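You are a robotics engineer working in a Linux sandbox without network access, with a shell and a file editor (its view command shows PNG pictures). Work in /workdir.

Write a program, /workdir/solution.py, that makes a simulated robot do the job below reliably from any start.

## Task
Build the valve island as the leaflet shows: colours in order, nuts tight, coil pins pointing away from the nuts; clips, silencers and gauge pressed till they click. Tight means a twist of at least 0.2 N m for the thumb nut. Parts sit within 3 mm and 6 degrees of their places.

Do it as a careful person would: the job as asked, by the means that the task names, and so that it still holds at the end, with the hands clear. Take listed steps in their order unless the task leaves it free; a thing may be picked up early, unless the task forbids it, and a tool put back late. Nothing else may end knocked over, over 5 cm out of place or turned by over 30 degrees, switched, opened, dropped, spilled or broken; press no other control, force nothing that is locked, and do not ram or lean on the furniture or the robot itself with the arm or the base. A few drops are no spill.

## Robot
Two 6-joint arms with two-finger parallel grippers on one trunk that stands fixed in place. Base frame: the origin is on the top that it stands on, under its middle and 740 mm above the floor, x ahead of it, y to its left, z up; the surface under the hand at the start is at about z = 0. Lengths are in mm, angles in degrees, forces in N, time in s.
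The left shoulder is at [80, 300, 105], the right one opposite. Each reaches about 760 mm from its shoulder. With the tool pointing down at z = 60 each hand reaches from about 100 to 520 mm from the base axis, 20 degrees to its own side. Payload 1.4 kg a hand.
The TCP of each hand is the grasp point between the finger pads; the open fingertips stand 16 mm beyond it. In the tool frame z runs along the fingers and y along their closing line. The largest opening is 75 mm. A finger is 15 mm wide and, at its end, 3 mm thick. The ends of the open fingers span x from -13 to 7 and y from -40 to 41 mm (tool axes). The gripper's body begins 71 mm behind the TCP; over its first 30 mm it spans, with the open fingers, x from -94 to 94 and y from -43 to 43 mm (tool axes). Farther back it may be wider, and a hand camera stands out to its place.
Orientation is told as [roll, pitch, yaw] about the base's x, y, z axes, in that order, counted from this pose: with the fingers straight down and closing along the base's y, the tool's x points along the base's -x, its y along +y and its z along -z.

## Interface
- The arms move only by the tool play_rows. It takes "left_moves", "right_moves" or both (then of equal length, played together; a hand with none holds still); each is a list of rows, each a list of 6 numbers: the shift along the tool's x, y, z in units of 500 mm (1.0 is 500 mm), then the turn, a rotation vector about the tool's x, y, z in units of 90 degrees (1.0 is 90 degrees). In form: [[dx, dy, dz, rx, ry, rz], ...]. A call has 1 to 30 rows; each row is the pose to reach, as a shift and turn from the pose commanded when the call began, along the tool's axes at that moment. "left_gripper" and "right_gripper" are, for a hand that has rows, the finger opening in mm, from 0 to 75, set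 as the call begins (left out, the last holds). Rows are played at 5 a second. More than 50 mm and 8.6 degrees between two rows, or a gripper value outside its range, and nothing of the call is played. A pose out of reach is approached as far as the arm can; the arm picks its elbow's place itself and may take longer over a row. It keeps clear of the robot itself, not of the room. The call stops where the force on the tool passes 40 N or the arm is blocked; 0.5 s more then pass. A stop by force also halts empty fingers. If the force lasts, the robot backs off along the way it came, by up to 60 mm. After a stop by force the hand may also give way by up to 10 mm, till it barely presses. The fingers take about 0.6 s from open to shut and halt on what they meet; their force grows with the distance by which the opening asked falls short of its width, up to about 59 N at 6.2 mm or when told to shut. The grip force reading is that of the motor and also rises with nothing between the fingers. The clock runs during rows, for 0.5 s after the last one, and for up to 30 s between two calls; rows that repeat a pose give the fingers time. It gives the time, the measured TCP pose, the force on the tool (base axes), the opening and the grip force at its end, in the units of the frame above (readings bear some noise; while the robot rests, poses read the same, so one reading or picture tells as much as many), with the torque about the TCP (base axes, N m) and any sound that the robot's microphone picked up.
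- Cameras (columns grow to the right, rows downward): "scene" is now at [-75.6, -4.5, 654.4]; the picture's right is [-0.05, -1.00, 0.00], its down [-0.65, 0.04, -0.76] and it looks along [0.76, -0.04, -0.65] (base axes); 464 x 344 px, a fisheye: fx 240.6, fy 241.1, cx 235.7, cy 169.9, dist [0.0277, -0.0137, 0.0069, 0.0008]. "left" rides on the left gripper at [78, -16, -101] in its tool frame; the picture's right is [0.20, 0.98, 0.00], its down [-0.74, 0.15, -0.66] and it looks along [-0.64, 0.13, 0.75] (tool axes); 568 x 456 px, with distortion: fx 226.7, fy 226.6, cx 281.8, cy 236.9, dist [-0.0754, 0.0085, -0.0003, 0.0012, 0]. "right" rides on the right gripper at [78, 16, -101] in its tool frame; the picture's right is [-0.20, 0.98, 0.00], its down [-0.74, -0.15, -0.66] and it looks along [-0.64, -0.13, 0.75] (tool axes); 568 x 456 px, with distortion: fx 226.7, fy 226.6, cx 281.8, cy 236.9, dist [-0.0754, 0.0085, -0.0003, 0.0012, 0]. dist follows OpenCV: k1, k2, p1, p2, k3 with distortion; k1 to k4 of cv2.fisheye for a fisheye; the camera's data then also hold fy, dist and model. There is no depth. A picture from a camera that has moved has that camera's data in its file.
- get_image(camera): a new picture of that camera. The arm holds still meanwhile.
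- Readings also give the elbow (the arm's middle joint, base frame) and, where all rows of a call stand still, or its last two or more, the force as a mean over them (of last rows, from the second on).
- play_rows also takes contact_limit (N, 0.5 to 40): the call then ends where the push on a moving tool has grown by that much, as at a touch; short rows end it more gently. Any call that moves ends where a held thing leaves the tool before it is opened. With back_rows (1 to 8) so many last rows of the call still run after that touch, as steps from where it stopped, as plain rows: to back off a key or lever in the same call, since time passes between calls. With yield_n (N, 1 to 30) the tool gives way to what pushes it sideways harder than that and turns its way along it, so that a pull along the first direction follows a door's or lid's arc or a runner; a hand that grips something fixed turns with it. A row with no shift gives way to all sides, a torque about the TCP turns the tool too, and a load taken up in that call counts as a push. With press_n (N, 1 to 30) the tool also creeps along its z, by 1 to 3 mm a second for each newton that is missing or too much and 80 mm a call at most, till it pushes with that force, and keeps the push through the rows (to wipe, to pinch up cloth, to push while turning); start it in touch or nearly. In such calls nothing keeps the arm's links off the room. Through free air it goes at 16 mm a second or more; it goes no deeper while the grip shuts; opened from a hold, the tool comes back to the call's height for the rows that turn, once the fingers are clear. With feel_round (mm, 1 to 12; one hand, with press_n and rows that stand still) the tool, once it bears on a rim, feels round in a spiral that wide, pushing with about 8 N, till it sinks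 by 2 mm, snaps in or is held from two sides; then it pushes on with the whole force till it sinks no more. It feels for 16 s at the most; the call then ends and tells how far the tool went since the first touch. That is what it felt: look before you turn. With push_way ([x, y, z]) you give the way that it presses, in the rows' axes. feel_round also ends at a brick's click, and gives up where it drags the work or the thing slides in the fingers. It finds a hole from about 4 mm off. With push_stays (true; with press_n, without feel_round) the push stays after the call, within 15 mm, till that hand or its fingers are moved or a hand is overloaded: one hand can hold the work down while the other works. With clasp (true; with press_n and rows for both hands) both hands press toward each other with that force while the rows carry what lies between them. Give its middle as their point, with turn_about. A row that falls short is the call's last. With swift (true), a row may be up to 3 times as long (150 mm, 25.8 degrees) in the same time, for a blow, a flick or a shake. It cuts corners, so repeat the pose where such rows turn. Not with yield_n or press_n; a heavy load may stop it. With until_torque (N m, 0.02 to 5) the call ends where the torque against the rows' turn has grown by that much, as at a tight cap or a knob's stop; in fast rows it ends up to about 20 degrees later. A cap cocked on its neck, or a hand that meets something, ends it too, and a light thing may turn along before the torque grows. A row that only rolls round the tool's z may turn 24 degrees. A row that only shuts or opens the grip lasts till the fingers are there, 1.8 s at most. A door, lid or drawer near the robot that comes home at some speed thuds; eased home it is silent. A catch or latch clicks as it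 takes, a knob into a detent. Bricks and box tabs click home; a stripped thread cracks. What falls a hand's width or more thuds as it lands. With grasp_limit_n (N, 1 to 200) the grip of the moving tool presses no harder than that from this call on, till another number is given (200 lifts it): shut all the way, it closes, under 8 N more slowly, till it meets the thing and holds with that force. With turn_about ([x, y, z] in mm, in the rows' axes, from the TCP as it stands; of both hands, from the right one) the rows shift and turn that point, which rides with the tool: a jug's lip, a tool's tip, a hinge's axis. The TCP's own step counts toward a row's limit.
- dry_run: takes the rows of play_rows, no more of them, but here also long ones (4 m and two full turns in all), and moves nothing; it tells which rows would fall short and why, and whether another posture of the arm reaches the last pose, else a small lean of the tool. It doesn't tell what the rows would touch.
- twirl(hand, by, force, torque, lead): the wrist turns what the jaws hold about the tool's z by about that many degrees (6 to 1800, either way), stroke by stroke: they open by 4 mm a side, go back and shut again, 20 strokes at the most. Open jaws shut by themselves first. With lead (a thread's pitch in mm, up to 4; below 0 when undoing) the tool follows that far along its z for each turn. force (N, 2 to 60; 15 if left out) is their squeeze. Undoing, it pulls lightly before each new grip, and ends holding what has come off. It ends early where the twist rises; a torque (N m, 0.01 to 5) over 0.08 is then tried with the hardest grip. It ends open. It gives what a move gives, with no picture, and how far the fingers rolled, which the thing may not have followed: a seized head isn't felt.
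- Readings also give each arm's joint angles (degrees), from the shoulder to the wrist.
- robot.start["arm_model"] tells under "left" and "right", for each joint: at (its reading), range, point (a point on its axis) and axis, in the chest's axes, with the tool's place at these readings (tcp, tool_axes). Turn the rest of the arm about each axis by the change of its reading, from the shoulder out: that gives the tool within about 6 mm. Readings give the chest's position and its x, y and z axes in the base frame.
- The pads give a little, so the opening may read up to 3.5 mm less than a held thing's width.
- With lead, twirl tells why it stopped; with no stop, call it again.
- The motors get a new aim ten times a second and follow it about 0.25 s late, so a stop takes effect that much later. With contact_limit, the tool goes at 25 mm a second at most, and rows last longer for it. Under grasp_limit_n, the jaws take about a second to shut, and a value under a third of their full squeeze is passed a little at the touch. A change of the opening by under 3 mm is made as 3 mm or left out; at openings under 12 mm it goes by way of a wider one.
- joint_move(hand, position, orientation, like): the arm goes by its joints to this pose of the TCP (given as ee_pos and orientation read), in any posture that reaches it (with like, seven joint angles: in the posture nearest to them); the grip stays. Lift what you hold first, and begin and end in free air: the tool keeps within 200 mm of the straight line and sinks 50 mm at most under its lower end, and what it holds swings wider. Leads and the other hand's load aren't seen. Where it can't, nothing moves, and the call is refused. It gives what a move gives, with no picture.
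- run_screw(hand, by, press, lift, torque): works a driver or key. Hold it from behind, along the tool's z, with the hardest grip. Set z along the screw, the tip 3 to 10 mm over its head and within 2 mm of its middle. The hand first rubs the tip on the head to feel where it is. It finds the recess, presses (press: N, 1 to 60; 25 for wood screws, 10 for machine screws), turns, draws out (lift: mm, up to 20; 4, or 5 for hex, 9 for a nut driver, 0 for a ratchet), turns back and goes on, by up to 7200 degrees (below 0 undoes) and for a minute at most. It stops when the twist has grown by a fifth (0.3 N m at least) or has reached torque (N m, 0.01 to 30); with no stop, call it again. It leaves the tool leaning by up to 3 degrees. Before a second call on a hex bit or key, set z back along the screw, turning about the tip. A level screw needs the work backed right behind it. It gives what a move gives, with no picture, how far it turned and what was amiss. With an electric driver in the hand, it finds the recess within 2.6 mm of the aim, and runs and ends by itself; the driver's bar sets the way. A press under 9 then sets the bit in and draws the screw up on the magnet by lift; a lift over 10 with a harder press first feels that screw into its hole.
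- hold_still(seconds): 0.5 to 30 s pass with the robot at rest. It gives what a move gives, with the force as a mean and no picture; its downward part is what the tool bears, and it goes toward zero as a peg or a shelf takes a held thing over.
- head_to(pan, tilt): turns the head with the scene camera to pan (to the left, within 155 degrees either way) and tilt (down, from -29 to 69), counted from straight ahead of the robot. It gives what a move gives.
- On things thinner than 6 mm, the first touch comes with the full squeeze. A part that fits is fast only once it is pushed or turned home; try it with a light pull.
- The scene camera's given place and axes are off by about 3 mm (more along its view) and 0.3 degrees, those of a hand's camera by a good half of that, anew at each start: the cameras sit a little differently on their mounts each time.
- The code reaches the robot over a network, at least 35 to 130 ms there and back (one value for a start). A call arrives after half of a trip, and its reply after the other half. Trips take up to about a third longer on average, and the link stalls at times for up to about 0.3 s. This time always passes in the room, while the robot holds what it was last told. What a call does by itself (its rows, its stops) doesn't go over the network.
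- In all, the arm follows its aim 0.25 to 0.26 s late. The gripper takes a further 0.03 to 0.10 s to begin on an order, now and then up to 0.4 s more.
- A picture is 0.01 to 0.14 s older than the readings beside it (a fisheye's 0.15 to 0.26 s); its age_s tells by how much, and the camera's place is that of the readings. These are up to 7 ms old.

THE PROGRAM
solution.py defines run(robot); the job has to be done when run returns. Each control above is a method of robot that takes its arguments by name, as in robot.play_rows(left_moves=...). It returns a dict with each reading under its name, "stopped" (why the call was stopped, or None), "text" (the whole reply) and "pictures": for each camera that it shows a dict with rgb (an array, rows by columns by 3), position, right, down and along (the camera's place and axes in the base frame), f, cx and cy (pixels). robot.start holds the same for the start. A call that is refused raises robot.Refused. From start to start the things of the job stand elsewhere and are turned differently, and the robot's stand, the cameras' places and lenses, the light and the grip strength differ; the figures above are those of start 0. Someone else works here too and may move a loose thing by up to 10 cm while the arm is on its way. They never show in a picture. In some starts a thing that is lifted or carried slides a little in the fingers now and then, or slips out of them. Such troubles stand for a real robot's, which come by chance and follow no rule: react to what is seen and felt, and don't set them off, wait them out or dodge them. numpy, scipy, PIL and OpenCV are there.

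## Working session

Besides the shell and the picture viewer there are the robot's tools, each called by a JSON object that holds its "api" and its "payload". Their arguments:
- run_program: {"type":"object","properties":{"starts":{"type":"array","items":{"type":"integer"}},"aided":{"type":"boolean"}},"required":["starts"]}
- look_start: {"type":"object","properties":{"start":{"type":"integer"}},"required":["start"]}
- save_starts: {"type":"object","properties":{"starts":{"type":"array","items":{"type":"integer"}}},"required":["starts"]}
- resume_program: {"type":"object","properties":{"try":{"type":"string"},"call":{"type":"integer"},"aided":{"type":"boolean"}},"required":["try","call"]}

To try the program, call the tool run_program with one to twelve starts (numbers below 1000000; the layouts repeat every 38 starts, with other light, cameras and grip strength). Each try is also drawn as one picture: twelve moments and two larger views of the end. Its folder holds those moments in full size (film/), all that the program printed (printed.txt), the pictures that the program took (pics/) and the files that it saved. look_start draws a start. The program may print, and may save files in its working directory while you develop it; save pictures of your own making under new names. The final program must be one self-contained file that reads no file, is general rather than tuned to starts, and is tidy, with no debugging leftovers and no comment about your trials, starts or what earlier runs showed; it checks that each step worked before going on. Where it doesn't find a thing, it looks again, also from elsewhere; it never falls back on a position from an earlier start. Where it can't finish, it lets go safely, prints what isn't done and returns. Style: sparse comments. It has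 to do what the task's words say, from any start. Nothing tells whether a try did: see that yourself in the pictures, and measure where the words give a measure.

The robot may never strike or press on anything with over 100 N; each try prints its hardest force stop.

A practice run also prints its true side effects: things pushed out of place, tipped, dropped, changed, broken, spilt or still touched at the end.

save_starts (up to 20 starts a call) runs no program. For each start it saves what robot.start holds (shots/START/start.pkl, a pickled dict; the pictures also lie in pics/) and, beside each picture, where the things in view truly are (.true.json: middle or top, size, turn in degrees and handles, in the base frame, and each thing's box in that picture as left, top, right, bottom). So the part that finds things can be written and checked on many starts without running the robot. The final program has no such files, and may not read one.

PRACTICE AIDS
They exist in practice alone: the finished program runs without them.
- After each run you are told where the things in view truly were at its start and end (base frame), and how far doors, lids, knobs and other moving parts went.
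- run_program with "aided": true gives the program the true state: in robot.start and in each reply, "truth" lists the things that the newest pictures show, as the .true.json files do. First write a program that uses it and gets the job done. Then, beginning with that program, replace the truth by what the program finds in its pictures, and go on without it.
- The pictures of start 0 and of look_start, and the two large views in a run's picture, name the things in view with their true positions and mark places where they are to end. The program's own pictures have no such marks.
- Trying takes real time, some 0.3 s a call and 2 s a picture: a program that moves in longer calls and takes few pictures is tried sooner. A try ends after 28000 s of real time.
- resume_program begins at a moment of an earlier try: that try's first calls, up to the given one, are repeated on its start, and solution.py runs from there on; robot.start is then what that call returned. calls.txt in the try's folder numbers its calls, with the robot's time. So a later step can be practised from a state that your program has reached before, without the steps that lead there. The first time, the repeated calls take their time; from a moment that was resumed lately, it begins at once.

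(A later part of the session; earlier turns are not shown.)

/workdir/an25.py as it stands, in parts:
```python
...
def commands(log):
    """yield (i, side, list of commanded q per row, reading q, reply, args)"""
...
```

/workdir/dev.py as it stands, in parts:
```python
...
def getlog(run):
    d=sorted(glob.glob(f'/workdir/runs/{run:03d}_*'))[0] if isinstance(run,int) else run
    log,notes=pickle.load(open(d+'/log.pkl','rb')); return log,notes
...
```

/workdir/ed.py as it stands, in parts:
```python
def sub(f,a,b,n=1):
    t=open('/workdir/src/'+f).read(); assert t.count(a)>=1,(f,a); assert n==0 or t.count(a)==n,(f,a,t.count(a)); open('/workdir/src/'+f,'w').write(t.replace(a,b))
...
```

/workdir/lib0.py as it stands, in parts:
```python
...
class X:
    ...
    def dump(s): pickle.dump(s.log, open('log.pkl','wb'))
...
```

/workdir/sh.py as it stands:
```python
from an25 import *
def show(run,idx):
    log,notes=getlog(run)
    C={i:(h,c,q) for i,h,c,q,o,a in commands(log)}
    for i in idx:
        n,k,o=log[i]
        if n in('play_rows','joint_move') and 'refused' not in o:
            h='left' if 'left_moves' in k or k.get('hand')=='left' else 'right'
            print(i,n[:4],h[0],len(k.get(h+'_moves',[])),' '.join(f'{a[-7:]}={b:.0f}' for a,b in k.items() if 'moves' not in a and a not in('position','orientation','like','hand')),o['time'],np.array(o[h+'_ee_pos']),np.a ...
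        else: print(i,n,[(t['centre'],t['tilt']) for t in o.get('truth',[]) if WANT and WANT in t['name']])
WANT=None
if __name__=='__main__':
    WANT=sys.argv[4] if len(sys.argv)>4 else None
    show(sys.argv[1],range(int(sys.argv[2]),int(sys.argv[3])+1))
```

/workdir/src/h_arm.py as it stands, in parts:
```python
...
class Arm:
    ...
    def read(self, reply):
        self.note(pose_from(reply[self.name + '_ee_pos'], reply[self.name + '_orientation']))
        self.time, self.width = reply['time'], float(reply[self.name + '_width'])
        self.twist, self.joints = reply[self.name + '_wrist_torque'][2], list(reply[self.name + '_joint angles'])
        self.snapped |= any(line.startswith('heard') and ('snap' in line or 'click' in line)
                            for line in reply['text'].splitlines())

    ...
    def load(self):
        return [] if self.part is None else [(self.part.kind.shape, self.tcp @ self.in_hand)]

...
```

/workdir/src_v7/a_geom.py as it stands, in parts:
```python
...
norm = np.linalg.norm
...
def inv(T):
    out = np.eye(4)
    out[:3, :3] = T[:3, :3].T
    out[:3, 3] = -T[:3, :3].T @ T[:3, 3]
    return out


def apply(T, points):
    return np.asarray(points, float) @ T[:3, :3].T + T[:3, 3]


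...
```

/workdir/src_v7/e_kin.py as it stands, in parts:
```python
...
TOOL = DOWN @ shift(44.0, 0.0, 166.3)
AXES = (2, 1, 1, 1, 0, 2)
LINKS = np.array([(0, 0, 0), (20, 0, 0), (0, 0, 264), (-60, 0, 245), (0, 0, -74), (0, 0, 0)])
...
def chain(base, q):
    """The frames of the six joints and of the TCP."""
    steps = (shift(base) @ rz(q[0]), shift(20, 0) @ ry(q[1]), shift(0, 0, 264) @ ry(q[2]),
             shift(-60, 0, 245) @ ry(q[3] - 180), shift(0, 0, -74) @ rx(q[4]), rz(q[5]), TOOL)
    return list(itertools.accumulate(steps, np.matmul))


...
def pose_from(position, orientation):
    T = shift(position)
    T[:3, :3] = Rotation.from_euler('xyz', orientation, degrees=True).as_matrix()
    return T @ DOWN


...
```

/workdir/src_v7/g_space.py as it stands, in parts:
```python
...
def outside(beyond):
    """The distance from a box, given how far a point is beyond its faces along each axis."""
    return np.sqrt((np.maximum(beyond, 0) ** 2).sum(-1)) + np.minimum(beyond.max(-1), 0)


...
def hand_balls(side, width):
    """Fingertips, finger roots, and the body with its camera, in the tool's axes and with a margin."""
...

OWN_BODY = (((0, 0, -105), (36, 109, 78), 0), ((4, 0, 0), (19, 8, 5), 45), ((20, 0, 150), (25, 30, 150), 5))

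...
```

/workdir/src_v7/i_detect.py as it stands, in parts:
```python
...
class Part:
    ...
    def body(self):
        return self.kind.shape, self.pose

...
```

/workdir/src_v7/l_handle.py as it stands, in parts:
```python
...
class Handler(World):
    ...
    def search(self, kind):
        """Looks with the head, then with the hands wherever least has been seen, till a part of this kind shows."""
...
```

```bash
cd /workdir && cat > an85.py <<'E'
from an25 import *
import re,glob
np.set_printoptions(precision=1,suppress=True,linewidth=220)
out=[]
for run in ['runs/017_start126','runs/018_start202','runs/020_start202']+['runs/021_start%d'%n for n in (202,126,88,50)]:
    log,notes=getlog(run)
    for i,(n,a,o) in enumerate(log):
        if n!='play_rows' or 'right_moves' not in a or 'refused' in o: continue
        T=pose_from(o['right_ee_pos'],o['right_orientation']); w=o['right_width']
        P=np.concatenate([apply(T,b[:,:3]) for b in hand_balls(-1,round(w))[:2]]); P=P[(P[:,2]<78)&(P[:,1]>-409)]
        if len(P) and T[0,3]<40 and P[:,0].max()>5:
            k=P[:,0].argmax(); m=re.search(r"row \d+: (the arm would|joint \d).*?short by [\d.]+",o['text'])
            out.append((P[k,0],run[5:],i,round(w),P[k],apply(inv(T),P[k]),T[:3,3],T[:3,2].round(2).tolist(),m[0][:7]+m[0][-14:] if m else ''))
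for x in sorted(out,key=lambda x:-x[0])[:45]: print('%.1f'%x[0],*x[1:])
E
python an85.py
```

```text
29.5 021_start126 80 0 [  29.5 -352.6   34.6] [ 6.3  2.9 14.3] [  16.1 -360.2   38.5] [0.73, 0.27, -0.63] row 7: ; short by 7.0
27.7 020_start202 74 40 [  27.7 -388.5   18.9] [ 6.3 22.9 14.3] [  10.2 -371.    31.4] [0.56, 0.3, -0.77] 
27.3 018_start202 713 54 [  27.3 -399.2   18. ] [ 6.3 29.9 14.3] [   9.9 -374.    32. ] [0.58, 0.26, -0.77] 
27.3 018_start202 711 54 [  27.3 -398.9   18.1] [ 6.3 29.8 14.3] [   9.9 -373.7   32.1] [0.57, 0.26, -0.78] 
27.3 018_start202 714 54 [  27.3 -399.3   18.1] [ 6.3 29.8 14.3] [   9.9 -374.    32.1] [0.58, 0.26, -0.77] 
27.2 018_start202 712 54 [  27.2 -399.    18.1] [ 6.3 29.8 14.3] [   9.7 -373.7   31.9] [0.58, 0.26, -0.77] 
26.8 021_start126 101 40 [  26.8 -386.    18. ] [ 6.3 22.8 14.3] [   9.7 -368.2   30.5] [0.58, 0.29, -0.77] 
26.8 018_start202 799 40 [  26.8 -393.9   20.7] [ 6.3 22.8 14.3] [   5.8 -376.8   26.7] [0.63, 0.2, -0.75] 
26.7 018_start202 801 40 [  26.7 -394.2   21.9] [ 6.3 22.9 14.3] [   5.7 -377.2   27.8] [0.63, 0.2, -0.75] 
26.7 018_start202 798 40 [  26.7 -393.7   20.9] [ 6.3 22.8 14.3] [   5.7 -376.7   26.8] [0.63, 0.2, -0.75] 
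26.6 018_start202 800 40 [  26.6 -393.9   21.4] [ 6.3 22.8 14.3] [   5.6 -376.8   27.3] [0.63, 0.2, -0.75] 
26.6 018_start202 692 0 [  26.6 -381.6   30. ] [ 6.3  2.8 14.3] [  13.3 -389.2   34.2] [0.72, 0.27, -0.64] 
26.4 021_start126 99 40 [  26.4 -387.5   17.8] [ 6.3 22.9 14.3] [   9.2 -369.8   30.3] [0.57, 0.29, -0.77] 
26.1 021_start126 98 40 [  26.1 -387.4   17.8] [ 6.3 22.8 14.3] [   8.9 -369.6   30.3] [0.58, 0.29, -0.77] 
26.0 020_start202 72 40 [  26.  -389.1   17.6] [ 6.3 22.8 14.3] [   8.6 -371.6   30.2] [0.56, 0.3, -0.78] 
25.9 020_start202 70 40 [  25.9 -388.8   17.8] [ 6.3 22.9 14.3] [   8.6 -371.3   30.4] [0.55, 0.29, -0.78] 
25.9 018_start202 693 0 [  25.9 -379.8   28.7] [ 6.3  2.8 14.3] [  12.7 -387.5   33.1] [0.72, 0.26, -0.65] row 2: ; short by 3.0
25.9 021_start126 97 40 [  25.9 -386.9   17.7] [ 6.3 22.9 14.3] [   8.8 -369.1   30.2] [0.57, 0.28, -0.77] 
25.9 020_start202 71 40 [  25.9 -388.9   17.8] [ 6.3 22.9 14.3] [   8.4 -371.5   30.3] [0.56, 0.3, -0.77] 
25.4 021_start202 90 17 [  25.4 -377.7   19.4] [ 6.3 11.3 14.3] [  12.7 -369.4   31.3] [0.46, 0.22, -0.86] 
25.3 021_start88 59 54 [  25.3 -397.    16.4] [ 6.3 29.9 14.3] [   9.3 -371.5   31.5] [0.52, 0.25, -0.82] 
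25.3 021_start88 61 54 [  25.3 -397.3   16.7] [ 6.3 29.8 14.3] [   9.2 -371.9   31.9] [0.52, 0.25, -0.82] 
25.1 021_start202 89 54 [  25.1 -396.1   14.8] [ 6.3 29.8 14.3] [  11.5 -369.8   30.8] [0.45, 0.22, -0.86] 
25.1 021_start88 60 54 [  25.1 -397.2   16.5] [ 6.3 29.9 14.3] [   9.1 -371.8   31.7] [0.52, 0.25, -0.82] 
25.1 021_start202 87 54 [  25.1 -396.1   15.1] [ 6.3 29.8 14.3] [  11.3 -370.    31.2] [0.46, 0.23, -0.86] 
25.0 021_start202 88 54 [  25.  -396.2   15.1] [ 6.3 29.8 14.3] [  11.2 -370.    31.2] [0.46, 0.22, -0.86] 
24.8 021_start88 58 54 [  24.8 -396.6   16.6] [ 6.3 29.8 14.3] [   8.8 -371.1   31.7] [0.52, 0.25, -0.82] 
24.8 021_start202 92 0 [  24.8 -369.5   22.9] [ 6.3  2.9 14.3] [  12.5 -369.5   33. ] [0.46, 0.22, -0.86] 
24.6 021_start50 125 40 [  24.6 -393.5   20.8] [ 6.3 22.9 14.3] [   3.5 -376.6   26.7] [0.63, 0.2, -0.75] 
24.6 021_start50 124 40 [  24.6 -392.8   19.9] [ 6.3 22.8 14.3] [   3.5 -376.    26. ] [0.62, 0.2, -0.76] 
24.6 021_start50 126 40 [  24.6 -393.7   20.4] [ 6.3 22.9 14.3] [   3.5 -376.8   26.4] [0.63, 0.2, -0.75] 
24.6 021_start50 127 40 [  24.6 -393.6   20.4] [ 6.3 22.8 14.3] [   3.5 -376.7   26.4] [0.63, 0.2, -0.75] 
24.5 021_start202 91 0 [  24.5 -369.1   22.9] [ 6.3  2.8 14.3] [  12.2 -369.1   33. ] [0.46, 0.22, -0.86] 
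24.2 021_start202 72 54 [  24.2 -396.6   14.9] [ 6.3 29.9 14.3] [  10.5 -370.4   31. ] [0.45, 0.22, -0.86] 
24.2 021_start202 73 54 [  24.2 -396.6   15. ] [ 6.3 29.9 14.3] [  10.5 -370.4   31.1] [0.45, 0.22, -0.86] 
24.0 021_start202 70 54 [  24.  -396.5   15.1] [ 6.3 29.8 14.3] [  10.5 -370.3   31.4] [0.45, 0.22, -0.86] 
24.0 021_start202 71 54 [  24.  -396.5   14.9] [ 6.3 29.8 14.3] [  10.2 -370.3   31.1] [0.45, 0.22, -0.86] 
23.8 021_start50 59 54 [  23.8 -397.6   30.4] [ 6.3 29.8 14.3] [   7.6 -372.3   45.5] [0.53, 0.26, -0.81] row 5: ; short by 5.0
23.8 020_start202 73 0 [  23.8 -369.3   23.4] [ 6.3  2.9 14.3] [  10.1 -370.9   31.3] [0.56, 0.29, -0.77] 
23.6 021_start126 100 0 [  23.6 -367.2   22.6] [ 6.3  2.8 14.3] [   9.8 -368.6   30.4] [0.58, 0.29, -0.77] 
23.4 020_start202 59 54 [  23.4 -394.4   28.8] [ 6.3 29.8 14.3] [   8.8 -368.7   45. ] [0.47, 0.24, -0.85] row 5: ; short by 4.0
23.4 020_start202 48 54 [  23.4 -395.3   29.3] [ 6.3 29.9 14.3] [   8.8 -369.6   45.5] [0.47, 0.24, -0.85] row 5: ; short by 3.0
22.3 020_start202 60 54 [  22.3 -395.2   27.6] [ 6.3 29.8 14.3] [   7.8 -369.4   43.8] [0.46, 0.24, -0.85] 
22.0 021_start50 60 54 [  22.  -398.9   28.9] [ 6.3 29.9 14.3] [   6.1 -373.3   44. ] [0.53, 0.25, -0.81] 
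21.9 021_start88 98 54 [  21.9 -396.6   28.6] [ 6.3 29.8 14.3] [   7.6 -370.8   44.9] [0.47, 0.24, -0.85] row 4: ; short by 3.0
```

```bash
cd /workdir && cat > an86.py <<'E'
from an25 import *
import re,glob
np.set_printoptions(precision=1,suppress=True,linewidth=220)
for run,idx in (('021_start126',(80,90)),('021_start202',(53,)),('018_start202',(692,693)),('021_start88',(41,43,57,58,76))):
    log,notes=getlog('runs/'+run)
    for i,h,c,q,o,a in commands(log):
        if i in idx:
            print(run,i,o['right_width'],[l[60:] for l in o['text'].splitlines() if 'out of reach' in l])
            for k,x in list(enumerate(c))[(-4 if i in (41,57,692) else 0):][:9]:
                T=chain(np.array([60,-300,105.]),x)[6]; w=o['right_width']/2
                P=apply(T,np.array([(a_,b*(w+25.2),14.3) for a_ in (6.3,-6.6) for b in (-1,1)]))
                print('  ',k,x.round(),T[:3,3],'x',T[:3,0].round(2).tolist(),'y',T[:3,1].round(2).tolist(),P[P[:,0].argmax()])
E
python an86.py
```

```text
021_start126 80 0.0 ["ow 7 (row 7: the arm would meet the robot's body; short by 7.0 mm and 1.0 degrees)"]
   0 [-139.   18.  120.   88.   16.   31.] [  -8.  -389.9   72.1] x [0.19, 0.83, 0.52] y [0.68, -0.49, 0.54] [  20.5 -393.5   79.4]
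   1 [-140.   18.  122.   84.   15.   32.] [  -9.1 -384.9   60.1] x [0.19, 0.84, 0.5] y [0.7, -0.48, 0.53] [  19.6 -388.    66.9]
   2 [-140.   18.  125.   82.   14.   33.] [  -5.3 -378.    52.7] x [0.19, 0.84, 0.5] y [0.7, -0.47, 0.53] [  23.4 -381.    59.4]
   3 [-140.   19.  127.   80.   14.   33.] [   0.2 -371.5   43.9] x [0.18, 0.84, 0.52] y [0.7, -0.48, 0.53] [  28.9 -374.6   51.1]
   4 [-141.   20.  130.   78.   14.   33.] [   6.  -364.8   35.3] x [0.17, 0.83, 0.53] y [0.69, -0.49, 0.54] [  34.5 -368.    42.9]
   5 [-141.   21.  132.   75.   14.   34.] [  10.9 -359.    28.2] x [0.17, 0.83, 0.53] y [0.68, -0.49, 0.54] [  39.3 -362.2   35.9]
   6 [-141.   21.  132.   75.   13.   34.] [  12.2 -357.5   26.4] x [0.17, 0.83, 0.53] y [0.68, -0.49, 0.54] [  40.6 -360.7   34.1]
   7 [-140.   21.  129.   78.   13.   31.] [   7.2 -363.5   37.4] x [0.17, 0.8, 0.57] y [0.69, -0.51, 0.52] [  35.7 -367.    44.8]
   8 [-140.   21.  129.   78.   13.   31.] [   7.2 -363.5   37.4] x [0.17, 0.8, 0.57] y [0.69, -0.51, 0.52] [  35.7 -367.    44.8]
021_start126 90 0.0 ["ow 4 (row 4: the arm would meet the robot's body; short by 11.0 mm and 0.0 degrees)"]
   0 [-136.   11.  123.   87.   16.   41.] [  -0.7 -386.8   75.4] x [0.06, 0.93, 0.35] y [0.76, -0.27, 0.59] [  28.1 -384.3   82.1]
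   1 [-136.   11.  125.   84.   15.   42.] [  -2.1 -381.2   65. ] x [0.04, 0.94, 0.35] y [0.77, -0.25, 0.58] [  26.7 -378.2   71.5]
   2 [-137.   12.  127.   82.   15.   42.] [   0.5 -375.1   56.1] x [0.04, 0.93, 0.36] y [0.77, -0.26, 0.59] [  29.2 -372.1   62.9]
   3 [-137.   13.  129.   80.   15.   43.] [   3.3 -370.2   48.3] x [0.04, 0.93, 0.37] y [0.76, -0.26, 0.59] [  32.  -367.2   55.2]
   4 [-138.   13.  131.   78.   14.   43.] [   6.1 -365.3   40.8] x [0.04, 0.93, 0.37] y [0.76, -0.26, 0.59] [  34.8 -362.4   47.7]
   5 [-138.   13.  133.   76.   14.   44.] [   9.  -360.5   33.2] x [0.04, 0.93, 0.37] y [0.76, -0.26, 0.59] [  37.6 -357.6   40.3]
   6 [-139.   14.  135.   74.   14.   44.] [  11.7 -355.8   26. ] x [0.04, 0.93, 0.37] y [0.76, -0.26, 0.6] [  40.3 -352.9   33.1]
   7 [-139.   14.  136.   73.   14.   44.] [  12.4 -354.6   24.1] x [0.04, 0.93, 0.37] y [0.76, -0.26, 0.6] [  41.1 -351.7   31.2]
   8 [-137.   14.  132.   77.   13.   42.] [   8.3 -360.    35.8] x [0.04, 0.91, 0.41] y [0.76, -0.29, 0.58] [  37.  -357.5   43. ]
021_start202 53 0.0 ["ow 4 (row 4: the arm would meet the robot's body; short by 13.0 mm and 0.0 degrees)"]
   0 [-139.   18.  121.   87.   16.   32.] [  -7.2 -389.    71.2] x [0.18, 0.84, 0.52] y [0.69, -0.48, 0.54] [  21.4 -392.2   78.4]
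   1 [-139.   18.  123.   84.   15.   33.] [  -6.2 -382.3   59.6] x [0.18, 0.84, 0.51] y [0.7, -0.47, 0.53] [  22.5 -385.2   66.6]
   2 [-140.   19.  126.   82.   14.   33.] [  -2.1 -375.1   50.3] x [0.17, 0.84, 0.52] y [0.7, -0.48, 0.54] [  26.5 -377.9   57.7]
   3 [-140.   20.  128.   80.   14.   33.] [   2.4 -369.7   42.7] x [0.17, 0.83, 0.53] y [0.7, -0.48, 0.54] [  31.  -372.5   50.2]
   4 [-140.   20.  130.   78.   14.   33.] [   6.9 -364.3   35.1] x [0.16, 0.83, 0.53] y [0.69, -0.48, 0.54] [  35.4 -367.1   42.6]
   5 [-141.   20.  132.   75.   13.   34.] [  11.2 -359.    27.8] x [0.16, 0.83, 0.53] y [0.69, -0.48, 0.54] [  39.8 -361.9   35.4]
   6 [-141.   21.  133.   75.   13.   34.] [  12.4 -357.7   25.9] x [0.16, 0.83, 0.53] y [0.69, -0.48, 0.54] [  40.9 -360.5   33.6]
   7 [-139.   21.  129.   78.   13.   31.] [   7.5 -363.7   36.9] x [0.16, 0.81, 0.57] y [0.69, -0.5, 0.52] [  36.1 -366.9   44.3]
   8 [-139.   21.  129.   78.   13.   31.] [   7.5 -363.7   36.9] x [0.16, 0.81, 0.57] y [0.69, -0.5, 0.52] [  36.1 -366.9   44.3]
018_start202 692 0.0 []
   11 [-135.   25.  126.   77.   17.   28.] [   9.8 -389.8   27.7] x [0.17, 0.81, 0.56] y [0.69, -0.5, 0.52] [  38.3 -393.    35.2]
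   12 [-136.   22.  128.   74.   19.   30.] [  11.8 -392.5   23. ] x [0.19, 0.85, 0.49] y [0.69, -0.47, 0.55] [  40.4 -395.8   30.4]
   13 [-136.   22.  128.   74.   19.   30.] [  11.8 -392.5   23. ] x [0.19, 0.85, 0.49] y [0.69, -0.47, 0.55] [  40.4 -395.8   30.4]
   14 [-135.   23.  127.   75.   18.   29.] [  11.9 -390.4   25.1] x [0.18, 0.83, 0.52] y [0.69, -0.49, 0.54] [  40.4 -393.6   32.6]
018_start202 693 0.0 ["ow 2 (row 2: the arm would meet the robot's body; short by 3.0 mm and 0.0 degrees)"]
   0 [-135.   23.  127.   75.   18.   29.] [  11.9 -390.4   25.1] x [0.18, 0.83, 0.52] y [0.69, -0.49, 0.54] [  40.4 -393.6   32.6]
   1 [-136.   22.  129.   76.   17.   31.] [  12.  -382.    29.4] x [0.16, 0.84, 0.52] y [0.7, -0.47, 0.54] [  40.6 -384.7   36.9]
   2 [-137.   21.  129.   76.   16.   31.] [  12.  -377.9   28.2] x [0.16, 0.84, 0.52] y [0.7, -0.47, 0.54] [  40.6 -380.6   35.6]
   3 [-138.   21.  130.   75.   16.   32.] [  12.1 -373.8   26.9] x [0.17, 0.84, 0.52] y [0.7, -0.47, 0.54] [  40.7 -376.5   34.2]
   4 [-138.   21.  131.   75.   15.   32.] [  12.1 -369.7   25.7] x [0.17, 0.84, 0.52] y [0.7, -0.47, 0.54] [  40.7 -372.4   32.9]
   5 [-139.   20.  132.   74.   14.   33.] [  12.2 -365.6   24.4] x [0.17, 0.84, 0.52] y [0.7, -0.47, 0.54] [  40.8 -368.3   31.6]
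   6 [-140.   20.  133.   74.   14.   33.] [  12.2 -361.6   23.1] x [0.17, 0.84, 0.51] y [0.7, -0.47, 0.54] [  40.8 -364.2   30.3]
   7 [-141.   20.  133.   73.   13.   34.] [  12.3 -357.5   21.9] x [0.17, 0.84, 0.51] y [0.7, -0.47, 0.53] [  40.9 -360.2   29. ]
   8 [-141.   19.  134.   73.   13.   34.] [  12.3 -353.4   20.6] x [0.17, 0.84, 0.51] y [0.7, -0.47, 0.53] [  40.9 -356.1   27.7]
021_start88 41 0.0 []
   26 [-143.   -0.  128.   85.   23.   56.] [   2.6 -383.8   78.1] x [0.05, 1.0, 0.04] y [0.77, -0.07, 0.64] [  31.4 -379.2   83.4]
   27 [-143.   -2.  130.   83.   25.   57.] [   4.8 -387.1   71.7] x [0.06, 1.0, -0.03] y [0.78, -0.03, 0.63] [  33.8 -382.5   76.2]
   28 [-143.   -2.  130.   83.   25.   57.] [   4.8 -387.1   71.7] x [0.06, 1.0, -0.03] y [0.78, -0.03, 0.63] [  33.8 -382.5   76.2]
   29 [-143.   -1.  129.   84.   24.   57.] [   3.9 -385.7   74.4] x [0.06, 1.0, 0.0] y [0.77, -0.05, 0.63] [  32.8 -381.1   79.3]
021_start88 43 0.0 ["ow 1 (row 1: the arm would meet the robot's body; short by 8.0 mm and 1.0 degrees)"]
   0 [-143.   -1.  129.   84.   24.   57.] [   3.9 -385.7   74.4] x [0.06, 1.0, 0.0] y [0.77, -0.05, 0.63] [  32.8 -381.1   79.3]
   1 [-144.    0.  131.   82.   23.   58.] [   3.7 -379.4   61.8] x [0.04, 1.0, 0.01] y [0.77, -0.04, 0.63] [  32.5 -374.4   66.8]
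   2 [-144.    0.  134.   79.   23.   58.] [   6.  -375.    51.9] x [0.04, 1.0, 0.01] y [0.77, -0.04, 0.64] [  34.8 -370.    57. ]
   3 [-145.    1.  136.   77.   22.   59.] [   8.3 -370.6   42.1] x [0.04, 1.0, 0.01] y [0.77, -0.04, 0.64] [  37.1 -365.6   47.2]
   4 [-146.    2.  138.   74.   22.   60.] [  10.6 -366.2   32.3] x [0.04, 1.0, 0.01] y [0.77, -0.04, 0.64] [  39.3 -361.2   37.4]
   5 [-146.    2.  140.   72.   22.   60.] [  12.8 -362.1   22.8] x [0.04, 1.0, 0.01] y [0.77, -0.04, 0.64] [  41.6 -357.1   28. ]
   6 [-147.    3.  140.   71.   21.   60.] [  11.4 -362.3   20.7] x [0.04, 1.0, 0.01] y [0.77, -0.04, 0.63] [  40.2 -357.3   25.7]
   7 [-145.    3.  137.   75.   21.   58.] [  10.2 -364.1   32.8] x [0.05, 1.0, 0.06] y [0.76, -0.08, 0.64] [  38.9 -359.5   38.5]
   8 [-145.    3.  137.   75.   21.   58.] [  10.2 -364.1   32.8] x [0.05, 1.0, 0.06] y [0.76, -0.08, 0.64] [  38.9 -359.5   38.5]
021_start88 58 54.1 []
   0 [-148.    7.  127.   81.    3.  -27.] [  -8.7 -377.    66.5] x [0.85, -0.0, 0.53] y [0.14, -0.96, -0.23] [  11.1 -423.6   46.3]
   1 [-148.    7.  129.   79.    3.  -28.] [  -4.9 -376.7   57.8] x [0.85, -0.02, 0.53] y [0.13, -0.97, -0.23] [  14.4 -423.5   37.5]
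   2 [-148.    8.  131.   77.    4.  -29.] [  -0.7 -376.9   51.7] x [0.84, -0.03, 0.54] y [0.11, -0.97, -0.23] [  18.2 -423.9   31.5]
   3 [-148.    8.  131.   77.    4.  -29.] [   0.3 -376.9   50.4] x [0.84, -0.03, 0.55] y [0.11, -0.97, -0.23] [  19.1 -424.    30.2]
   4 [-148.    8.  132.   76.    4.  -29.] [   3.4 -376.    45.7] x [0.84, -0.04, 0.55] y [0.11, -0.97, -0.23] [  21.9 -423.2   25.6]
   5 [-148.    9.  135.   72.    5.  -29.] [  10.2 -373.4   34.6] x [0.84, -0.05, 0.55] y [0.1, -0.97, -0.23] [  28.2 -420.8   14.5]
   6 [-147.    9.  136.   69.    5.  -30.] [   9.4 -376.5   24.5] x [0.85, -0.04, 0.53] y [0.09, -0.97, -0.22] [  26.7 -424.2    4.7]
   7 [-147.    9.  137.   68.    5.  -30.] [   9.3 -377.3   21.9] x [0.85, -0.04, 0.52] y [0.08, -0.97, -0.22] [  26.5 -425.2    2.1]
   8 [-147.   10.  135.   72.    2.  -31.] [   9.8 -367.5   30.6] x [0.84, -0.06, 0.54] y [0.12, -0.95, -0.28] [  28.7 -413.4    7.9]
021_start88 76 53.6 ["ow 5 (row 5: the arm would meet the robot's body; short by 10.0 mm and 1.0 degrees)"]
   0 [-148.    1.  130.   80.    2.  -31.] [  -5.4 -376.4   66.9] x [0.89, -0.04, 0.45] y [0.07, -0.97, -0.23] [  10.5 -423.8   45.7]
   1 [-148.    1.  132.   77.    3.  -31.] [  -2.1 -377.6   59.7] x [0.89, -0.05, 0.45] y [0.06, -0.97, -0.22] [  12.8 -425.4   38.8]
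   2 [-148.    0.  133.   76.    4.  -32.] [   1.  -378.3   55.8] x [0.89, -0.06, 0.45] y [0.04, -0.98, -0.21] [  15.2 -426.5   35.4]
   3 [-148.    0.  133.   76.    4.  -32.] [   1.7 -378.    54.8] x [0.89, -0.06, 0.45] y [0.04, -0.98, -0.21] [  15.8 -426.3   34.3]
   4 [-148.    1.  134.   75.    4.  -32.] [   4.6 -376.9   49.3] x [0.89, -0.07, 0.45] y [0.04, -0.98, -0.21] [  18.5 -425.2   28.7]
   5 [-148.    3.  137.   71.    4.  -33.] [  12.5 -373.7   35.8] x [0.88, -0.09, 0.48] y [0.03, -0.97, -0.23] [  26.4 -421.7   14.7]
   6 [-148.    3.  139.   68.    5.  -34.] [  12.5 -375.5   25.9] x [0.88, -0.09, 0.46] y [0.01, -0.98, -0.22] [  25.4 -424.     5.1]
   7 [-148.    3.  139.   68.    5.  -34.] [  12.1 -376.3   23.4] x [0.88, -0.1, 0.46] y [0.01, -0.98, -0.22] [  24.6 -424.9    2.7]
   8 [-147.    4.  138.   71.    2.  -34.] [  11.2 -367.4   31.8] x [0.88, -0.11, 0.46] y [0.03, -0.96, -0.28] [  25.2 -414.1    8.1]
```

```bash
cd /workdir && cat > an87.py <<'E'
from an25 import *
import re
from scipy.optimize import minimize, differential_evolution
np.set_printoptions(precision=1,suppress=True,linewidth=220)
H,P=[],[]
foot=np.array([60,-300,105.])
for run in ['runs/017_start126','runs/018_start202','runs/020_start202']+['runs/021_start%d'%n for n in (202,126,88,50)]:
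    log,notes=getlog(run)
    for i,h,c,q,o,a in commands(log):
        if h!='right' or not np.isfinite(c).all(): continue
        t=o['text']; w=o['right_width']; Ts=[chain(foot,x)[6] for x in c]
        near=lambda T: T[0,3]<40 and T[0,3]>-30 and T[2,3]<110 and T[1,3]>-430
        m=re.findall(r"row (\d+): the arm would meet the robot's body; short by ([\d.]+) mm",t)
        if m:
            k=int(m[0][0])
            if near(Ts[k]): H.append((Ts[k],w,float(m[0][1]),run[5:],i,Ts[k-1]))
            ok=Ts[1:k]
        elif 'out of reach' in t or o['stopped']: continue
        else: ok=Ts[1:]
        P+=[(T,w,run[5:],i) for T in ok if near(T)]
print(len(H),len(P))
HT,HW=np.array([h[0] for h in H]),np.array([h[1] for h in H]); PT,PW=np.array([h[0] for h in P]),np.array([h[1] for h in P])
def clear(p,T,W):
    x0,z0,L,R,xb,yb,zb,xc,yc,zc,rc=p; out=[]
    for (x,y,z,r) in ((xb,yb,zb,0),(xc,yc,zc,rc)):
      for s in (-1,1):
        pt=np.einsum('kij,kj->ki',T[:,:3],np.c_[np.full(len(W),x),s*(W/2+y),np.full(len(W),z),np.ones(len(W))])
        d=np.c_[pt[:,0]-x0,np.maximum(np.abs(pt[:,1]+300)-L,0),pt[:,2]-z0]; out.append(norm(d,axis=1)-R-r)
    return np.min(out,0)
def loss(p): return (np.maximum(clear(p,HT,HW)+1,0)**1.5).sum()+.5*(np.maximum(-clear(p,PT,PW)-1.5,0)**1.5).sum()
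for seed in range(3):
    r=differential_evolution(loss,[(30,80),(30,110),(0,120),(10,80),(-20,10),(0,25),(-30,15),(-40,10),(0,25),(-60,15),(-10,25)],seed=seed,maxiter=150,popsize=12,tol=1e-3)
    print('%.1f'%r.fun,r.x); print(clear(r.x,HT,HW)); print(np.sort(clear(r.x,PT,PW))[:25])
pickle.dump((H,P),open('guard3.pkl','wb'))
E
time python an87.py
```

```text
39 1207
3.2 [41.6 45.9 76.9 28.9  2.3  2.8 15.   4.8 15.2 -6.1 -4.6]
[-7.1 -1.  -3.  -2.5 -2.3 -3.3 -0.7 -1.5 -2.6 -2.6 -2.2 -2.6 -1.9 -2.1 -1.5 -3.4 -3.4 -4.2 -1.6 -2.2 -1.9 -0.7 -1.  -2.8 -1.  -5.4 -1.  -1.7 -4.3 -4.1 -1.  -1.1 -3.4 -1.   0.3 -1.6 -1.3 -2.2 -1.3]
[-2.7 -2.  -1.9 -1.9 -1.8 -1.7 -1.7 -1.6 -1.6 -1.6 -1.5 -1.5 -1.5 -1.5 -1.5 -1.3 -1.3 -1.3 -1.2 -1.2 -1.1 -1.1 -1.  -1.  -1. ]
4.4 [ 44.9  45.2  76.4  21.8  -8.8   9.4 -26.2   2.    2.9  15.   10.3]
[-7.1 -0.6 -3.5 -2.9 -2.7 -3.2 -1.6 -1.8 -2.7 -2.9 -2.4 -3.4 -2.5 -2.  -1.9 -3.6 -4.  -4.3 -2.1 -2.5 -1.8 -0.6 -1.  -3.1 -1.  -5.3 -1.  -2.2 -4.2 -4.2 -1.4 -1.6 -3.7 -1.   0.5 -1.4 -1.6 -2.5 -1.8]
[-3.2 -2.5 -2.1 -1.8 -1.7 -1.7 -1.6 -1.6 -1.6 -1.5 -1.5 -1.5 -1.5 -1.5 -1.5 -1.5 -1.5 -1.5 -1.4 -1.4 -1.4 -1.3 -1.3 -1.3 -1.1]
3.2 [41.6 45.9 76.9 28.9  2.3  2.8 15.   0.4  9.4 -4.8  1.1]
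[-7.1 -1.5 -3.  -2.5 -2.3 -3.3 -0.7 -1.5 -2.6 -2.6 -2.2 -2.6 -1.9 -2.1 -1.5 -3.4 -3.4 -4.2 -1.6 -2.2 -1.9 -0.7 -1.  -2.8 -1.  -5.4 -1.  -1.7 -4.3 -4.1 -1.  -1.1 -3.4 -1.   0.3 -1.6 -1.3 -2.2 -1.3]
[-2.7 -2.  -1.9 -1.9 -1.8 -1.7 -1.7 -1.6 -1.6 -1.6 -1.5 -1.5 -1.5 -1.5 -1.5 -1.5 -1.3 -1.3 -1.2 -1.2 -1.1 -1.1 -1.  -1.  -1. ]
real	0m46.805s
user	0m48.272s
sys	0m0.228s
```

```bash
cd /workdir && for r in runs/021_start*; do if grep -q "layout 14" $r/trace.txt; then echo $r; cut -c1-130 $r/trace.txt | tail -n +5 | head -24; fi; done; python sh.py runs/021_start202 116 122 | cut -c1-200; python sh.py runs/021_start126 78 102 | cut -c1-200
```

```text
runs/021_start128
113 #36  inspect left clip [72.9 8.9] ['clip r0 0.83']
136 #40  grasp ok left lean -35 w 18.7 20 54 ROUGH fit 0.86 [-0.4 -0.4 1.1] off [-0.1 0.0 -1.0]
152 #48  laid [175.0 -50.0] 0
156 #51  inspect left clip [175.0 -50.0] ['clip r0 0.94']
165 #55  grasp ok left lean -10 w 18.7 20 42  fit 0.96 [0.5 -1.1 0.4] off [1.6 0.0 -1.2]
170 #58  +put_away left
183 #64  laid [227.2 97.5] 0
runs/021_start204
111 #36  inspect right clip [76.6 8.3] ['clip r0 0.85']
139 #40  inspect left clip [75.7 9.8] ['clip r0 0.72']
179 #48  grasp ok right lean 19 w 19.0 20 54 ROUGH fit 0.96 [-4.0 1.2 1.1] off [-1.1 0.0 -4.1]
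195 #55  laid [175.0 -50.0] 0
204 #58  inspect left clip [175.0 -50.0] ['clip r0 0.83']
213 #62  grasp ok left lean -10 w 18.7 20 42  fit 0.91 [-0.4 1.1 -0.1] off [1.2 -0.0 -0.3]
217 #65  +put_away left
230 #71  laid [226.9 97.9] 0
runs/021_start52
120 #35  inspect right clip [79.3 1.4] ['clip r0 0.81']
155 #41  grasp ok right lean 15 w 18.9 20 54 ROUGH fit 0.85 [-0.6 -1.1 0.1] off [2.2 0.0 -4.9]
167 #48  laid [175.0 -75.0] 0
176 #51  inspect left clip [175.0 -75.0] ['clip r0 0.85']
186 #55  grasp ok left lean -10 w 18.6 20 42  fit 0.93 [0.2 0.6 -0.7] off [-0.5 0.0 -1.5]
191 #58  +put_away left
205 #64  laid [125.4 74.1] 0
116 get_image []
117 play r 16  283.7 [ -52.4 -367.5  125.2] [  4.  -2. -88.] w 75.1 gf 0.0 F [-5. -2.  5.] tq 0.09 [-0.2  0.8 -1.   1.5 -1.1  0.8] 
118 get_image []
119 play r 12  298.7 [ -25.4 -396.2  111.5] [ 0. -4. -8.] w 75.1 gf 0.1 F [-3. -2.  2.] tq -0.07 [-0.3  0.7 -0.8 -1.1  0.1 -1.2] 
120 get_image []
121 play r 21  308.9 [ 100.1 -409.5  118.1] [   1.    3. -128.] w 75.1 gf 0.1 F [ 2. -4.  4.] tq -0.04 [ 0.7  0.9 -1.2  1.7 -0.1 -1.1] 
122 get_image []
78 play r 7  201.0 [ -10.  -391.9   67.3] [  38.   30. -103.] w 0.0 gf 35.6 F [-1. -1. -0.] tq 0.02 [ 0.1  0.4 -0.  -1.2  0.   0. ] 
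79 get_image []
80 play r 15  203.2 [  16.1 -360.2   38.5] [  41.   34. -102.] w 0.0 gf 35.2 F [4. 2. 4.] tq -0.06 [ 0.2  0.5  0.3  1.8 -0.1  0.1] 
81 play r 13  207.5 [-177.7 -480.9  265.7] [ -19.  -30. -101.] w 0.0 gf 35.5 F [-1.  1. -5.] tq 0.05 [ 1.7  3.1  0.2  1.8 -0.3 -0.1] 
82 join r 0  208.3 [-177.9 -480.6  265.4] [ -19.  -30. -101.] w 0.0 gf 35.3 F [-0.  0. -0.] tq 0.02  
83 play r 3 limit_n=200 gripper=75 209.6 [-178.1 -480.4  265.4] [ -19.  -30. -101.] w 75.0 gf 0.0 F [ 0. -1.  1.] tq 0.02 [-0.1  0.1  0.2  0.   0.  -0. ] 
84 play r 11  212.5 [  38.7 -447.5  116.3] [   1.   14. -158.] w 75.0 gf 0.1 F [-4. -5.  2.] tq 0.1 [-0.2  1.  -0.9 -1.3 -1.4  1.4] 
85 get_image []
86 play r 3 limit_n=200 gripper=0 218.4 [  38.7 -447.5  116.2] [   1.   14. -158.] w 0.0 gf 37.4 F [ 1.  1. -0.] tq -0.08 [-0.  -0.2  0.3  0.   0.1 -0.3] 
87 play r 30  225.4 [  -2.1 -388.2   74.3] [ 39.  20. -93.] w 0.0 gf 37.8 F [4. 5. 0.] tq -0.02 [-0.1 -1.   0.9 -1.3  1.   1. ] 
88 play r 4  226.9 [  -1.3 -387.7   74.1] [ 39.  21. -93.] w 0.0 gf 37.2 F [-1. -1. -0.] tq 0.0 [ 0.1  0.3 -0.1 -0.3 -0.  -0.1] 
89 get_image []
90 play r 16  228.5 [   5.7 -374.    55.7] [ 40.  21. -93.] w 0.0 gf 37.9 F [ 2. -1.  2.] tq -0.17 [ 1.5 -1.  -5.7  7.   0.8 -1.1] 
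91 play r 12  231.6 [-171.6 -492.9  262.9] [-22. -27. -88.] w 0.0 gf 38.3 F [-0. -1. -4.] tq -0.03 [ 1.9  6.3 -7.2  4.8  0.3 -0.7] 
92 join r 0  232.4 [-171.2 -493.4  262.6] [-22. -27. -88.] w 0.0 gf 37.4 F [ 0. -1.  1.] tq -0.05  
93 play r 3 limit_n=200 gripper=40 234.2 [-171.2 -493.4  262.7] [-22. -27. -88.] w 40.0 gf 0.1 F [-0. -1. -0.] tq -0.02 [-0.1  0.2  0.1  0.2  0.2  0. ] 
94 play r 30  240.9 [-106.9 -541.8  274.2] [  15.  -30. -153.] w 40.0 gf 0.0 F [-4. -5.  7.] tq 0.09 [ 0.3  1.3 -0.7  1.4  0.6  0.9] 
95 play r 25  246.5 [ -12.9 -378.8   66.3] [ -17.   36. -179.] w 40.0 gf 0.0 F [ 1.  0. -0.] tq -0.01 [ 0.1 -0.   0.2 -0.1 -0.  -0.2] 
96 get_image []
97 play r 15  250.4 [   8.8 -369.1   30.2] [-16.  37. 180.] w 40.0 gf 0.0 F [ 0. -1.  2.] tq 0.06 [ 0.1 -0.2 -0.3  0.6 -0.2  0.2] 
98 play r 9  252.8 [   8.9 -369.6   30.3] [-17.  37. 180.] w 39.8 gf 0.0 F [-4. -2.  2.] tq -0.09 [ 0.   0.  -0.7  1.4 -0.3  0.2] 
99 play r 9  255.2 [   9.2 -369.8   30.3] [ -17.   37. -180.] w 39.8 gf 0.0 F [-4. -1.  2.] tq 0.05 [ 0.1 -0.2 -0.6  1.8 -0.4  0.1] 
100 play r 3 limit_n=200 gripper=0 256.6 [   9.8 -368.6   30.4] [-17.  37. 180.] w 0.0 gf 41.0 F [-2. -2.  2.] tq 0.01 [-0.3 -0.2 -0.7  1.3 -0.3  0.3] 
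101 play r 3 limit_n=200 gripper=40 257.9 [   9.7 -368.2   30.5] [-17.  37. 180.] w 39.8 gf 0.1 F [-1. -1.  3.] tq -0.03 [ 0.  -0.1 -0.5  1.4 -0.4  0.1] 
102 play r 5  259.5 [ -18.4 -379.8   68.7] [ -16.   36. -178.] w 40.0 gf 0.1 F [ 1.  1. -4.] tq -0.15 [ 0.1  0.6  1.  -1.7  1.1 -0.9] 
```

```bash
cd /workdir && python - <<'E'
from ed import *
sub('g_space.py',"OWN_BODY = (((0, 0, -105), (36, 109, 78), 0),","OWN_BODY = (((0, 0, -59), (18, 77, 0), 25),") if 'OWN_BODY' in open('src/g_space.py').read() else sub('e_kin.py',"OWN_BODY = (((0, 0, -105), (36, 109, 78), 0),","OWN_BODY = (((0, 0, -59), (18, 77, 0), 25),")
E
grep -n "OWN_BODY =" src/*.py; grep -n "def bodies" -A10 src/j_world.py; grep -n "^FOOT" -A3 src/*.py; cat > an88.py <<'E'
from an25 import *
np.set_printoptions(precision=1,suppress=True,linewidth=220)
rows=pickle.load(open('guard2.pkl','rb'))
def parts(side,qs,opening,body,tip):
    halves = [(x, y + opening / 2, z, 0) for x, y, z in ((6, 7.5, 0), (-7, 7.5, 0), (6, 26.5, -60), (-50, 26.5, -55))+tip]
    halves = np.array(halves + [(-80, 46, -86, 15), (-20, 46, -86, 15)])
    balls = np.r_[halves, halves * (1, -1, 1, 1), [(90, -20, -128, 5), (66, -15, -112, 10), (-44, 0, -125, 38)]]
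    qs, spots = qs * (side, 1, 1, 1, side, side) - (0, 0, 0, 180, 0, 0), apply(TOOL, balls[:, :3])
    gaps = []
    for k in range(5, -1, -1):
        turns = Rotation.from_rotvec(np.outer(-qs[:, k], np.eye(3)[AXES[k]]), degrees=True)
        spots = spots @ turns.as_matrix() + LINKS[k]
        for middle, half, rounding in body[k:k + 1]:
            gaps.append(outside(np.abs(spots - middle) - half) - rounding - balls[:, 3])
    return np.array(gaps)[:,0].min(1)
old=(((0, 0, -105), (36, 109, 78), 0),)+OWN_BODY[1:]; tip=((2,3,15),)
seen=set()
for hit,s,T,w,run,i,q,E,B in rows:
    if hit and q[2]>112 and (run,q.round(-1).tobytes()) not in seen:
        seen.add((run,q.round(-1).tobytes())); print(run,i,round(w),B[:3,3].round(),parts(s,q[None],w,old,()),parts(s,q[None],w,OWN_BODY,tip))
P=[(parts(s,q[None],w,old,()),parts(s,q[None],w,OWN_BODY,tip),run,i) for hit,s,T,w,run,i,q,E,B in rows if not hit and run!='011_start1' and norm(T[:2,3]-(60,300*s))<170 and T[2,3]<120]
for k in (0,1): print(np.percentile(np.array([p[k] for p in P]),[0,1,5,20],axis=0).T)
print([(p[0].round().tolist(),p[1].round().tolist(),p[2],p[3]) for p in sorted(P,key=lambda p:p[1].min()-min(p[0].min(),8))[:14]])
E
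python an88.py
```

```text
src/g_space.py:107:OWN_BODY = (((0, 0, -59), (18, 77, 0), 25), ((4, 0, 0), (19, 8, 5), 45), ((20, 0, 150), (25, 30, 150), 5))
39:    def bodies(self):
40-        feet = [(LEAFLET_FOOT, pose @ inv(LEAFLET_LEAN)) for shape, pose in self.furniture if shape is LEAFLET]
41-        return [(self.island, self.manifold), (STAND, np.eye(4)), *self.furniture, *feet]
42-
43-    def solids(self, without=(), island=None):
44-        (_, far), (right, left) = self.mat
45-        bounds = [slab((far, far + 200), (-1500, 1500), (0, 900)), slab((-500, far), (right - 200, right), (0, 900)),
46-                  slab((150, far), (left, left + 700), (0, 110)), post((-8, 0, 0), (-33, 0, 330), 54)]
47-        bodies = [(island or self.island, self.manifold), *self.bodies()[1:]]
48-        bodies += [part.body for part in self.loose if part not in without]
49-        return bounds + [solid for body in bodies for solid in hull(*body)]
011_start0 444 67 [ 169. -339.   55.] [ 4.7  0.3 31.7] [ 4.7  0.3 25.8]
011_start0 467 67 [ 170. -332.   18.] [18.7  1.8 13.9] [18.7  1.8 19.9]
011_start1 112 45 [ 91. 177.  61.] [ 12.3  12.3 -13.5] [12.3 12.3 -2.2]
011_start1 115 45 [ 86. 175.  15.] [  8.   -0.6 -13.8] [ 8.  -0.6  8.2]
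011_start1 130 45 [111. 178.  83.] [19.1 19.1 11.1] [19.1 19.1 20.2]
011_start1 133 45 [ 79. 176.  22.] [  7.5   3.4 -14.7] [7.5 3.4 1.4]
011_start1 150 45 [ 85. 178.  26.] [  5.3   0.9 -16.6] [ 5.3  0.9 -2.7]
011_start1 170 45 [ 77. 177.  19.] [  7.9   2.6 -15.8] [7.9 2.6 2.8]
013_start6 1222 17 [116.   3.  21.] [174.1 180.  140.2] [174.1 180.  154.7]
013_start6 1296 40 [113. -27.  14.] [148.8 151.3 111.2] [148.8 151.3 124.8]
013_start6 1368 16 [ 227. -299.    4.] [41.4 29.  -0.8] [41.4 29.  -6.7]
013_start6 1370 34 [ 212. -302.    5.] [ 33.3  15.1 -14.9] [33.3 15.1 -9.7]
016_start12 415 52 [ 155. -238.   76.] [ 5.5  5.6 35.2] [ 5.5  5.6 35. ]
017_start116 114 44 [102. 401.  65.] [ 6.2 35.   8.3] [ 6.2 35.   9.7]
017_start126 634 42 [ 132. -385.   53.] [ 9.3  9.6 21.6] [ 9.3  9.6 15.8]
017_start126 855 0 [  12. -390.   64.] [10.2 34.6  6.2] [10.2 34.6 -2.9]
017_start132 650 0 [ 134. -356.   48.] [40.9 32.  31.4] [40.9 32.  21.2]
018_start202 693 0 [  12. -378.   28.] [ 8.9 45.1  5.7] [ 8.9 45.1  1. ]
018_start202 734 54 [  12. -374.   37.] [11.  13.   5.7] [11.  13.   1.2]
018_start204 737 42 [69.  2. 50.] [149.7 157.1 121.6] [149.7 157.1 139.7]
018_start204 775 42 [57. 19. 55.] [165.2 174.  140.2] [165.2 174.  156.8]
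018_start204 777 42 [58. 20. 87.] [165.6 178.3 152.4] [165.6 178.3 170.4]
018_start204 789 42 [62.  4. 60.] [132.7 134.5  87.9] [132.7 134.5 103.6]
018_start204 801 42 [60.  5. 59.] [143.  148.9 117.7] [143.  148.9 135.7]
020_start202 48 54 [  11. -372.   37.] [11.4 13.5  6. ] [11.4 13.5  2.1]
020_start90 39 54 [62.  5. 14.] [148.9 163.  121.3] [148.9 163.  134.7]
021_start126 44 0 [   5. -371.   47.] [26.1 29.  13.1] [26.1 29.   1.6]
021_start126 70 0 [   4. -365.   49.] [31.6 25.6 12.8] [31.6 25.6  2. ]
021_start126 80 0 [   7. -363.   37.] [ 9.2 32.2 10.6] [ 9.2 32.2  1.7]
021_start126 90 0 [   6. -365.   41.] [20.2 30.6 11.9] [20.2 30.6  2.4]
021_start202 44 0 [   4. -374.   56.] [27.5 27.  13.9] [27.5 27.   1. ]
021_start202 53 0 [   7. -364.   35.] [12.2 34.2 10.9] [12.2 34.2  3.6]
021_start202 81 0 [   5. -376.   45.] [37.5 34.  12.9] [37.5 34.   2. ]
021_start50 44 0 [   5. -375.   52.] [26.9 28.7 12.8] [26.9 28.7  0.1]
021_start50 53 0 [   3. -372.   42.] [14.3 35.4 14.7] [14.3 35.4  3.3]
021_start50 59 54 [  11. -375.   35.] [19.1 21.1  5.5] [19.1 21.1  3.5]
021_start50 71 0 [   5. -371.   47.] [22.3 30.3 12.9] [22.3 30.3  0.8]
021_start50 76 0 [   4. -376.   65.] [32.  24.6 12.7] [32.  24.6  3.1]
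021_start50 85 0 [   1. -381.   51.] [36.7 36.7 18.1] [36.7 36.7  4.9]
021_start50 90 0 [   4. -381.   63.] [28.2 28.5 14.4] [28.2 28.5  2.7]
021_start50 105 0 [   4. -371.   47.] [15.2 30.5 13.3] [15.2 30.5  2. ]
021_start50 118 0 [   6. -371.   42.] [26.  33.6 10.9] [26.  33.6  2.9]
021_start88 43 0 [   4. -379.   62.] [27.9 27.9 14.3] [27.9 27.9  2.1]
021_start88 52 0 [   3. -371.   43.] [13.9 34.4 14.4] [13.9 34.4  2.7]
021_start88 70 0 [   5. -371.   47.] [22.  30.3 12.9] [22.  30.3  0.9]
021_start88 76 54 [  13. -374.   36.] [10.3 12.2  5.3] [10.3 12.2  0.2]
021_start88 92 0 [   7. -379.   43.] [39.8 36.6 11.8] [39.8 36.6  0.4]
021_start88 116 40 [   7. -374.   47.] [13.8 15.6 11.6] [13.8 15.6  2.7]
021_start88 128 0 [   4. -375.   65.] [31.6 23.9 13.3] [31.6 23.9  3.5]
021_start88 132 40 [   0. -378.   57.] [14.8 26.7 10. ] [14.8 26.7  3.4]
021_start88 138 0 [   5. -370.   47.] [14.4 30.2 12.8] [14.4 30.2  1.5]
021_start88 149 0 [   8. -380.   64.] [26.1 25.3  9.6] [26.1 25.3 -1.2]
021_start88 167 0 [   6. -371.   42.] [25.6 33.4 10.7] [25.6 33.4  2.5]
[[-1.   6.1 10.7 16.8]
 [-5.7  3.2  8.8 17.7]
 [ 0.7  5.   6.4 18.7]]
[[-1.   6.1 10.7 16.8]
 [-5.7  3.2  8.8 17.6]
 [-0.8  3.2  6.9 18.6]]
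[([14.0, 13.0, 11.0], [14.0, 13.0, -1.0], '018_start205', 677), ([12.0, 13.0, 5.0], [12.0, 13.0, -1.0], '018_start205', 677), ([23.0, 30.0, 15.0], [23.0, 30.0, 2.0], '021_start126', 90), ([25.0, 30.0, 15.0], [25.0, 30.0, 2.0], '021_start50', 71), ([12.0, 9.0, 8.0], [12.0, 9.0, 2.0], '021_start88', 117), ([12.0, 9.0, 8.0], [12.0, 9.0, 2.0], '021_start88', 117), ([12.0, 9.0, 8.0], [12.0, 9.0, 2.0], '021_start88', 117), ([13.0, 36.0, 12.0], [13.0, 36.0, 3.0], '017_start126', 851), ([13.0, 36.0, 12.0], [13.0, 36.0, 3.0], '017_start126', 851), ([28.0, 29.0, 9.0], [28.0, 29.0, 3.0], '021_start88', 161), ([28.0, 29.0, 9.0], [28.0, 29.0, 3.0], '021_start88', 165), ([14.0, 18.0, 13.0], [14.0, 18.0, 3.0], '018_start205', 677), ([14.0, 18.0, 13.0], [14.0, 18.0, 3.0], '018_start205', 677), ([25.0, 31.0, 16.0], [25.0, 31.0, 3.0], '021_start88', 70)]
```

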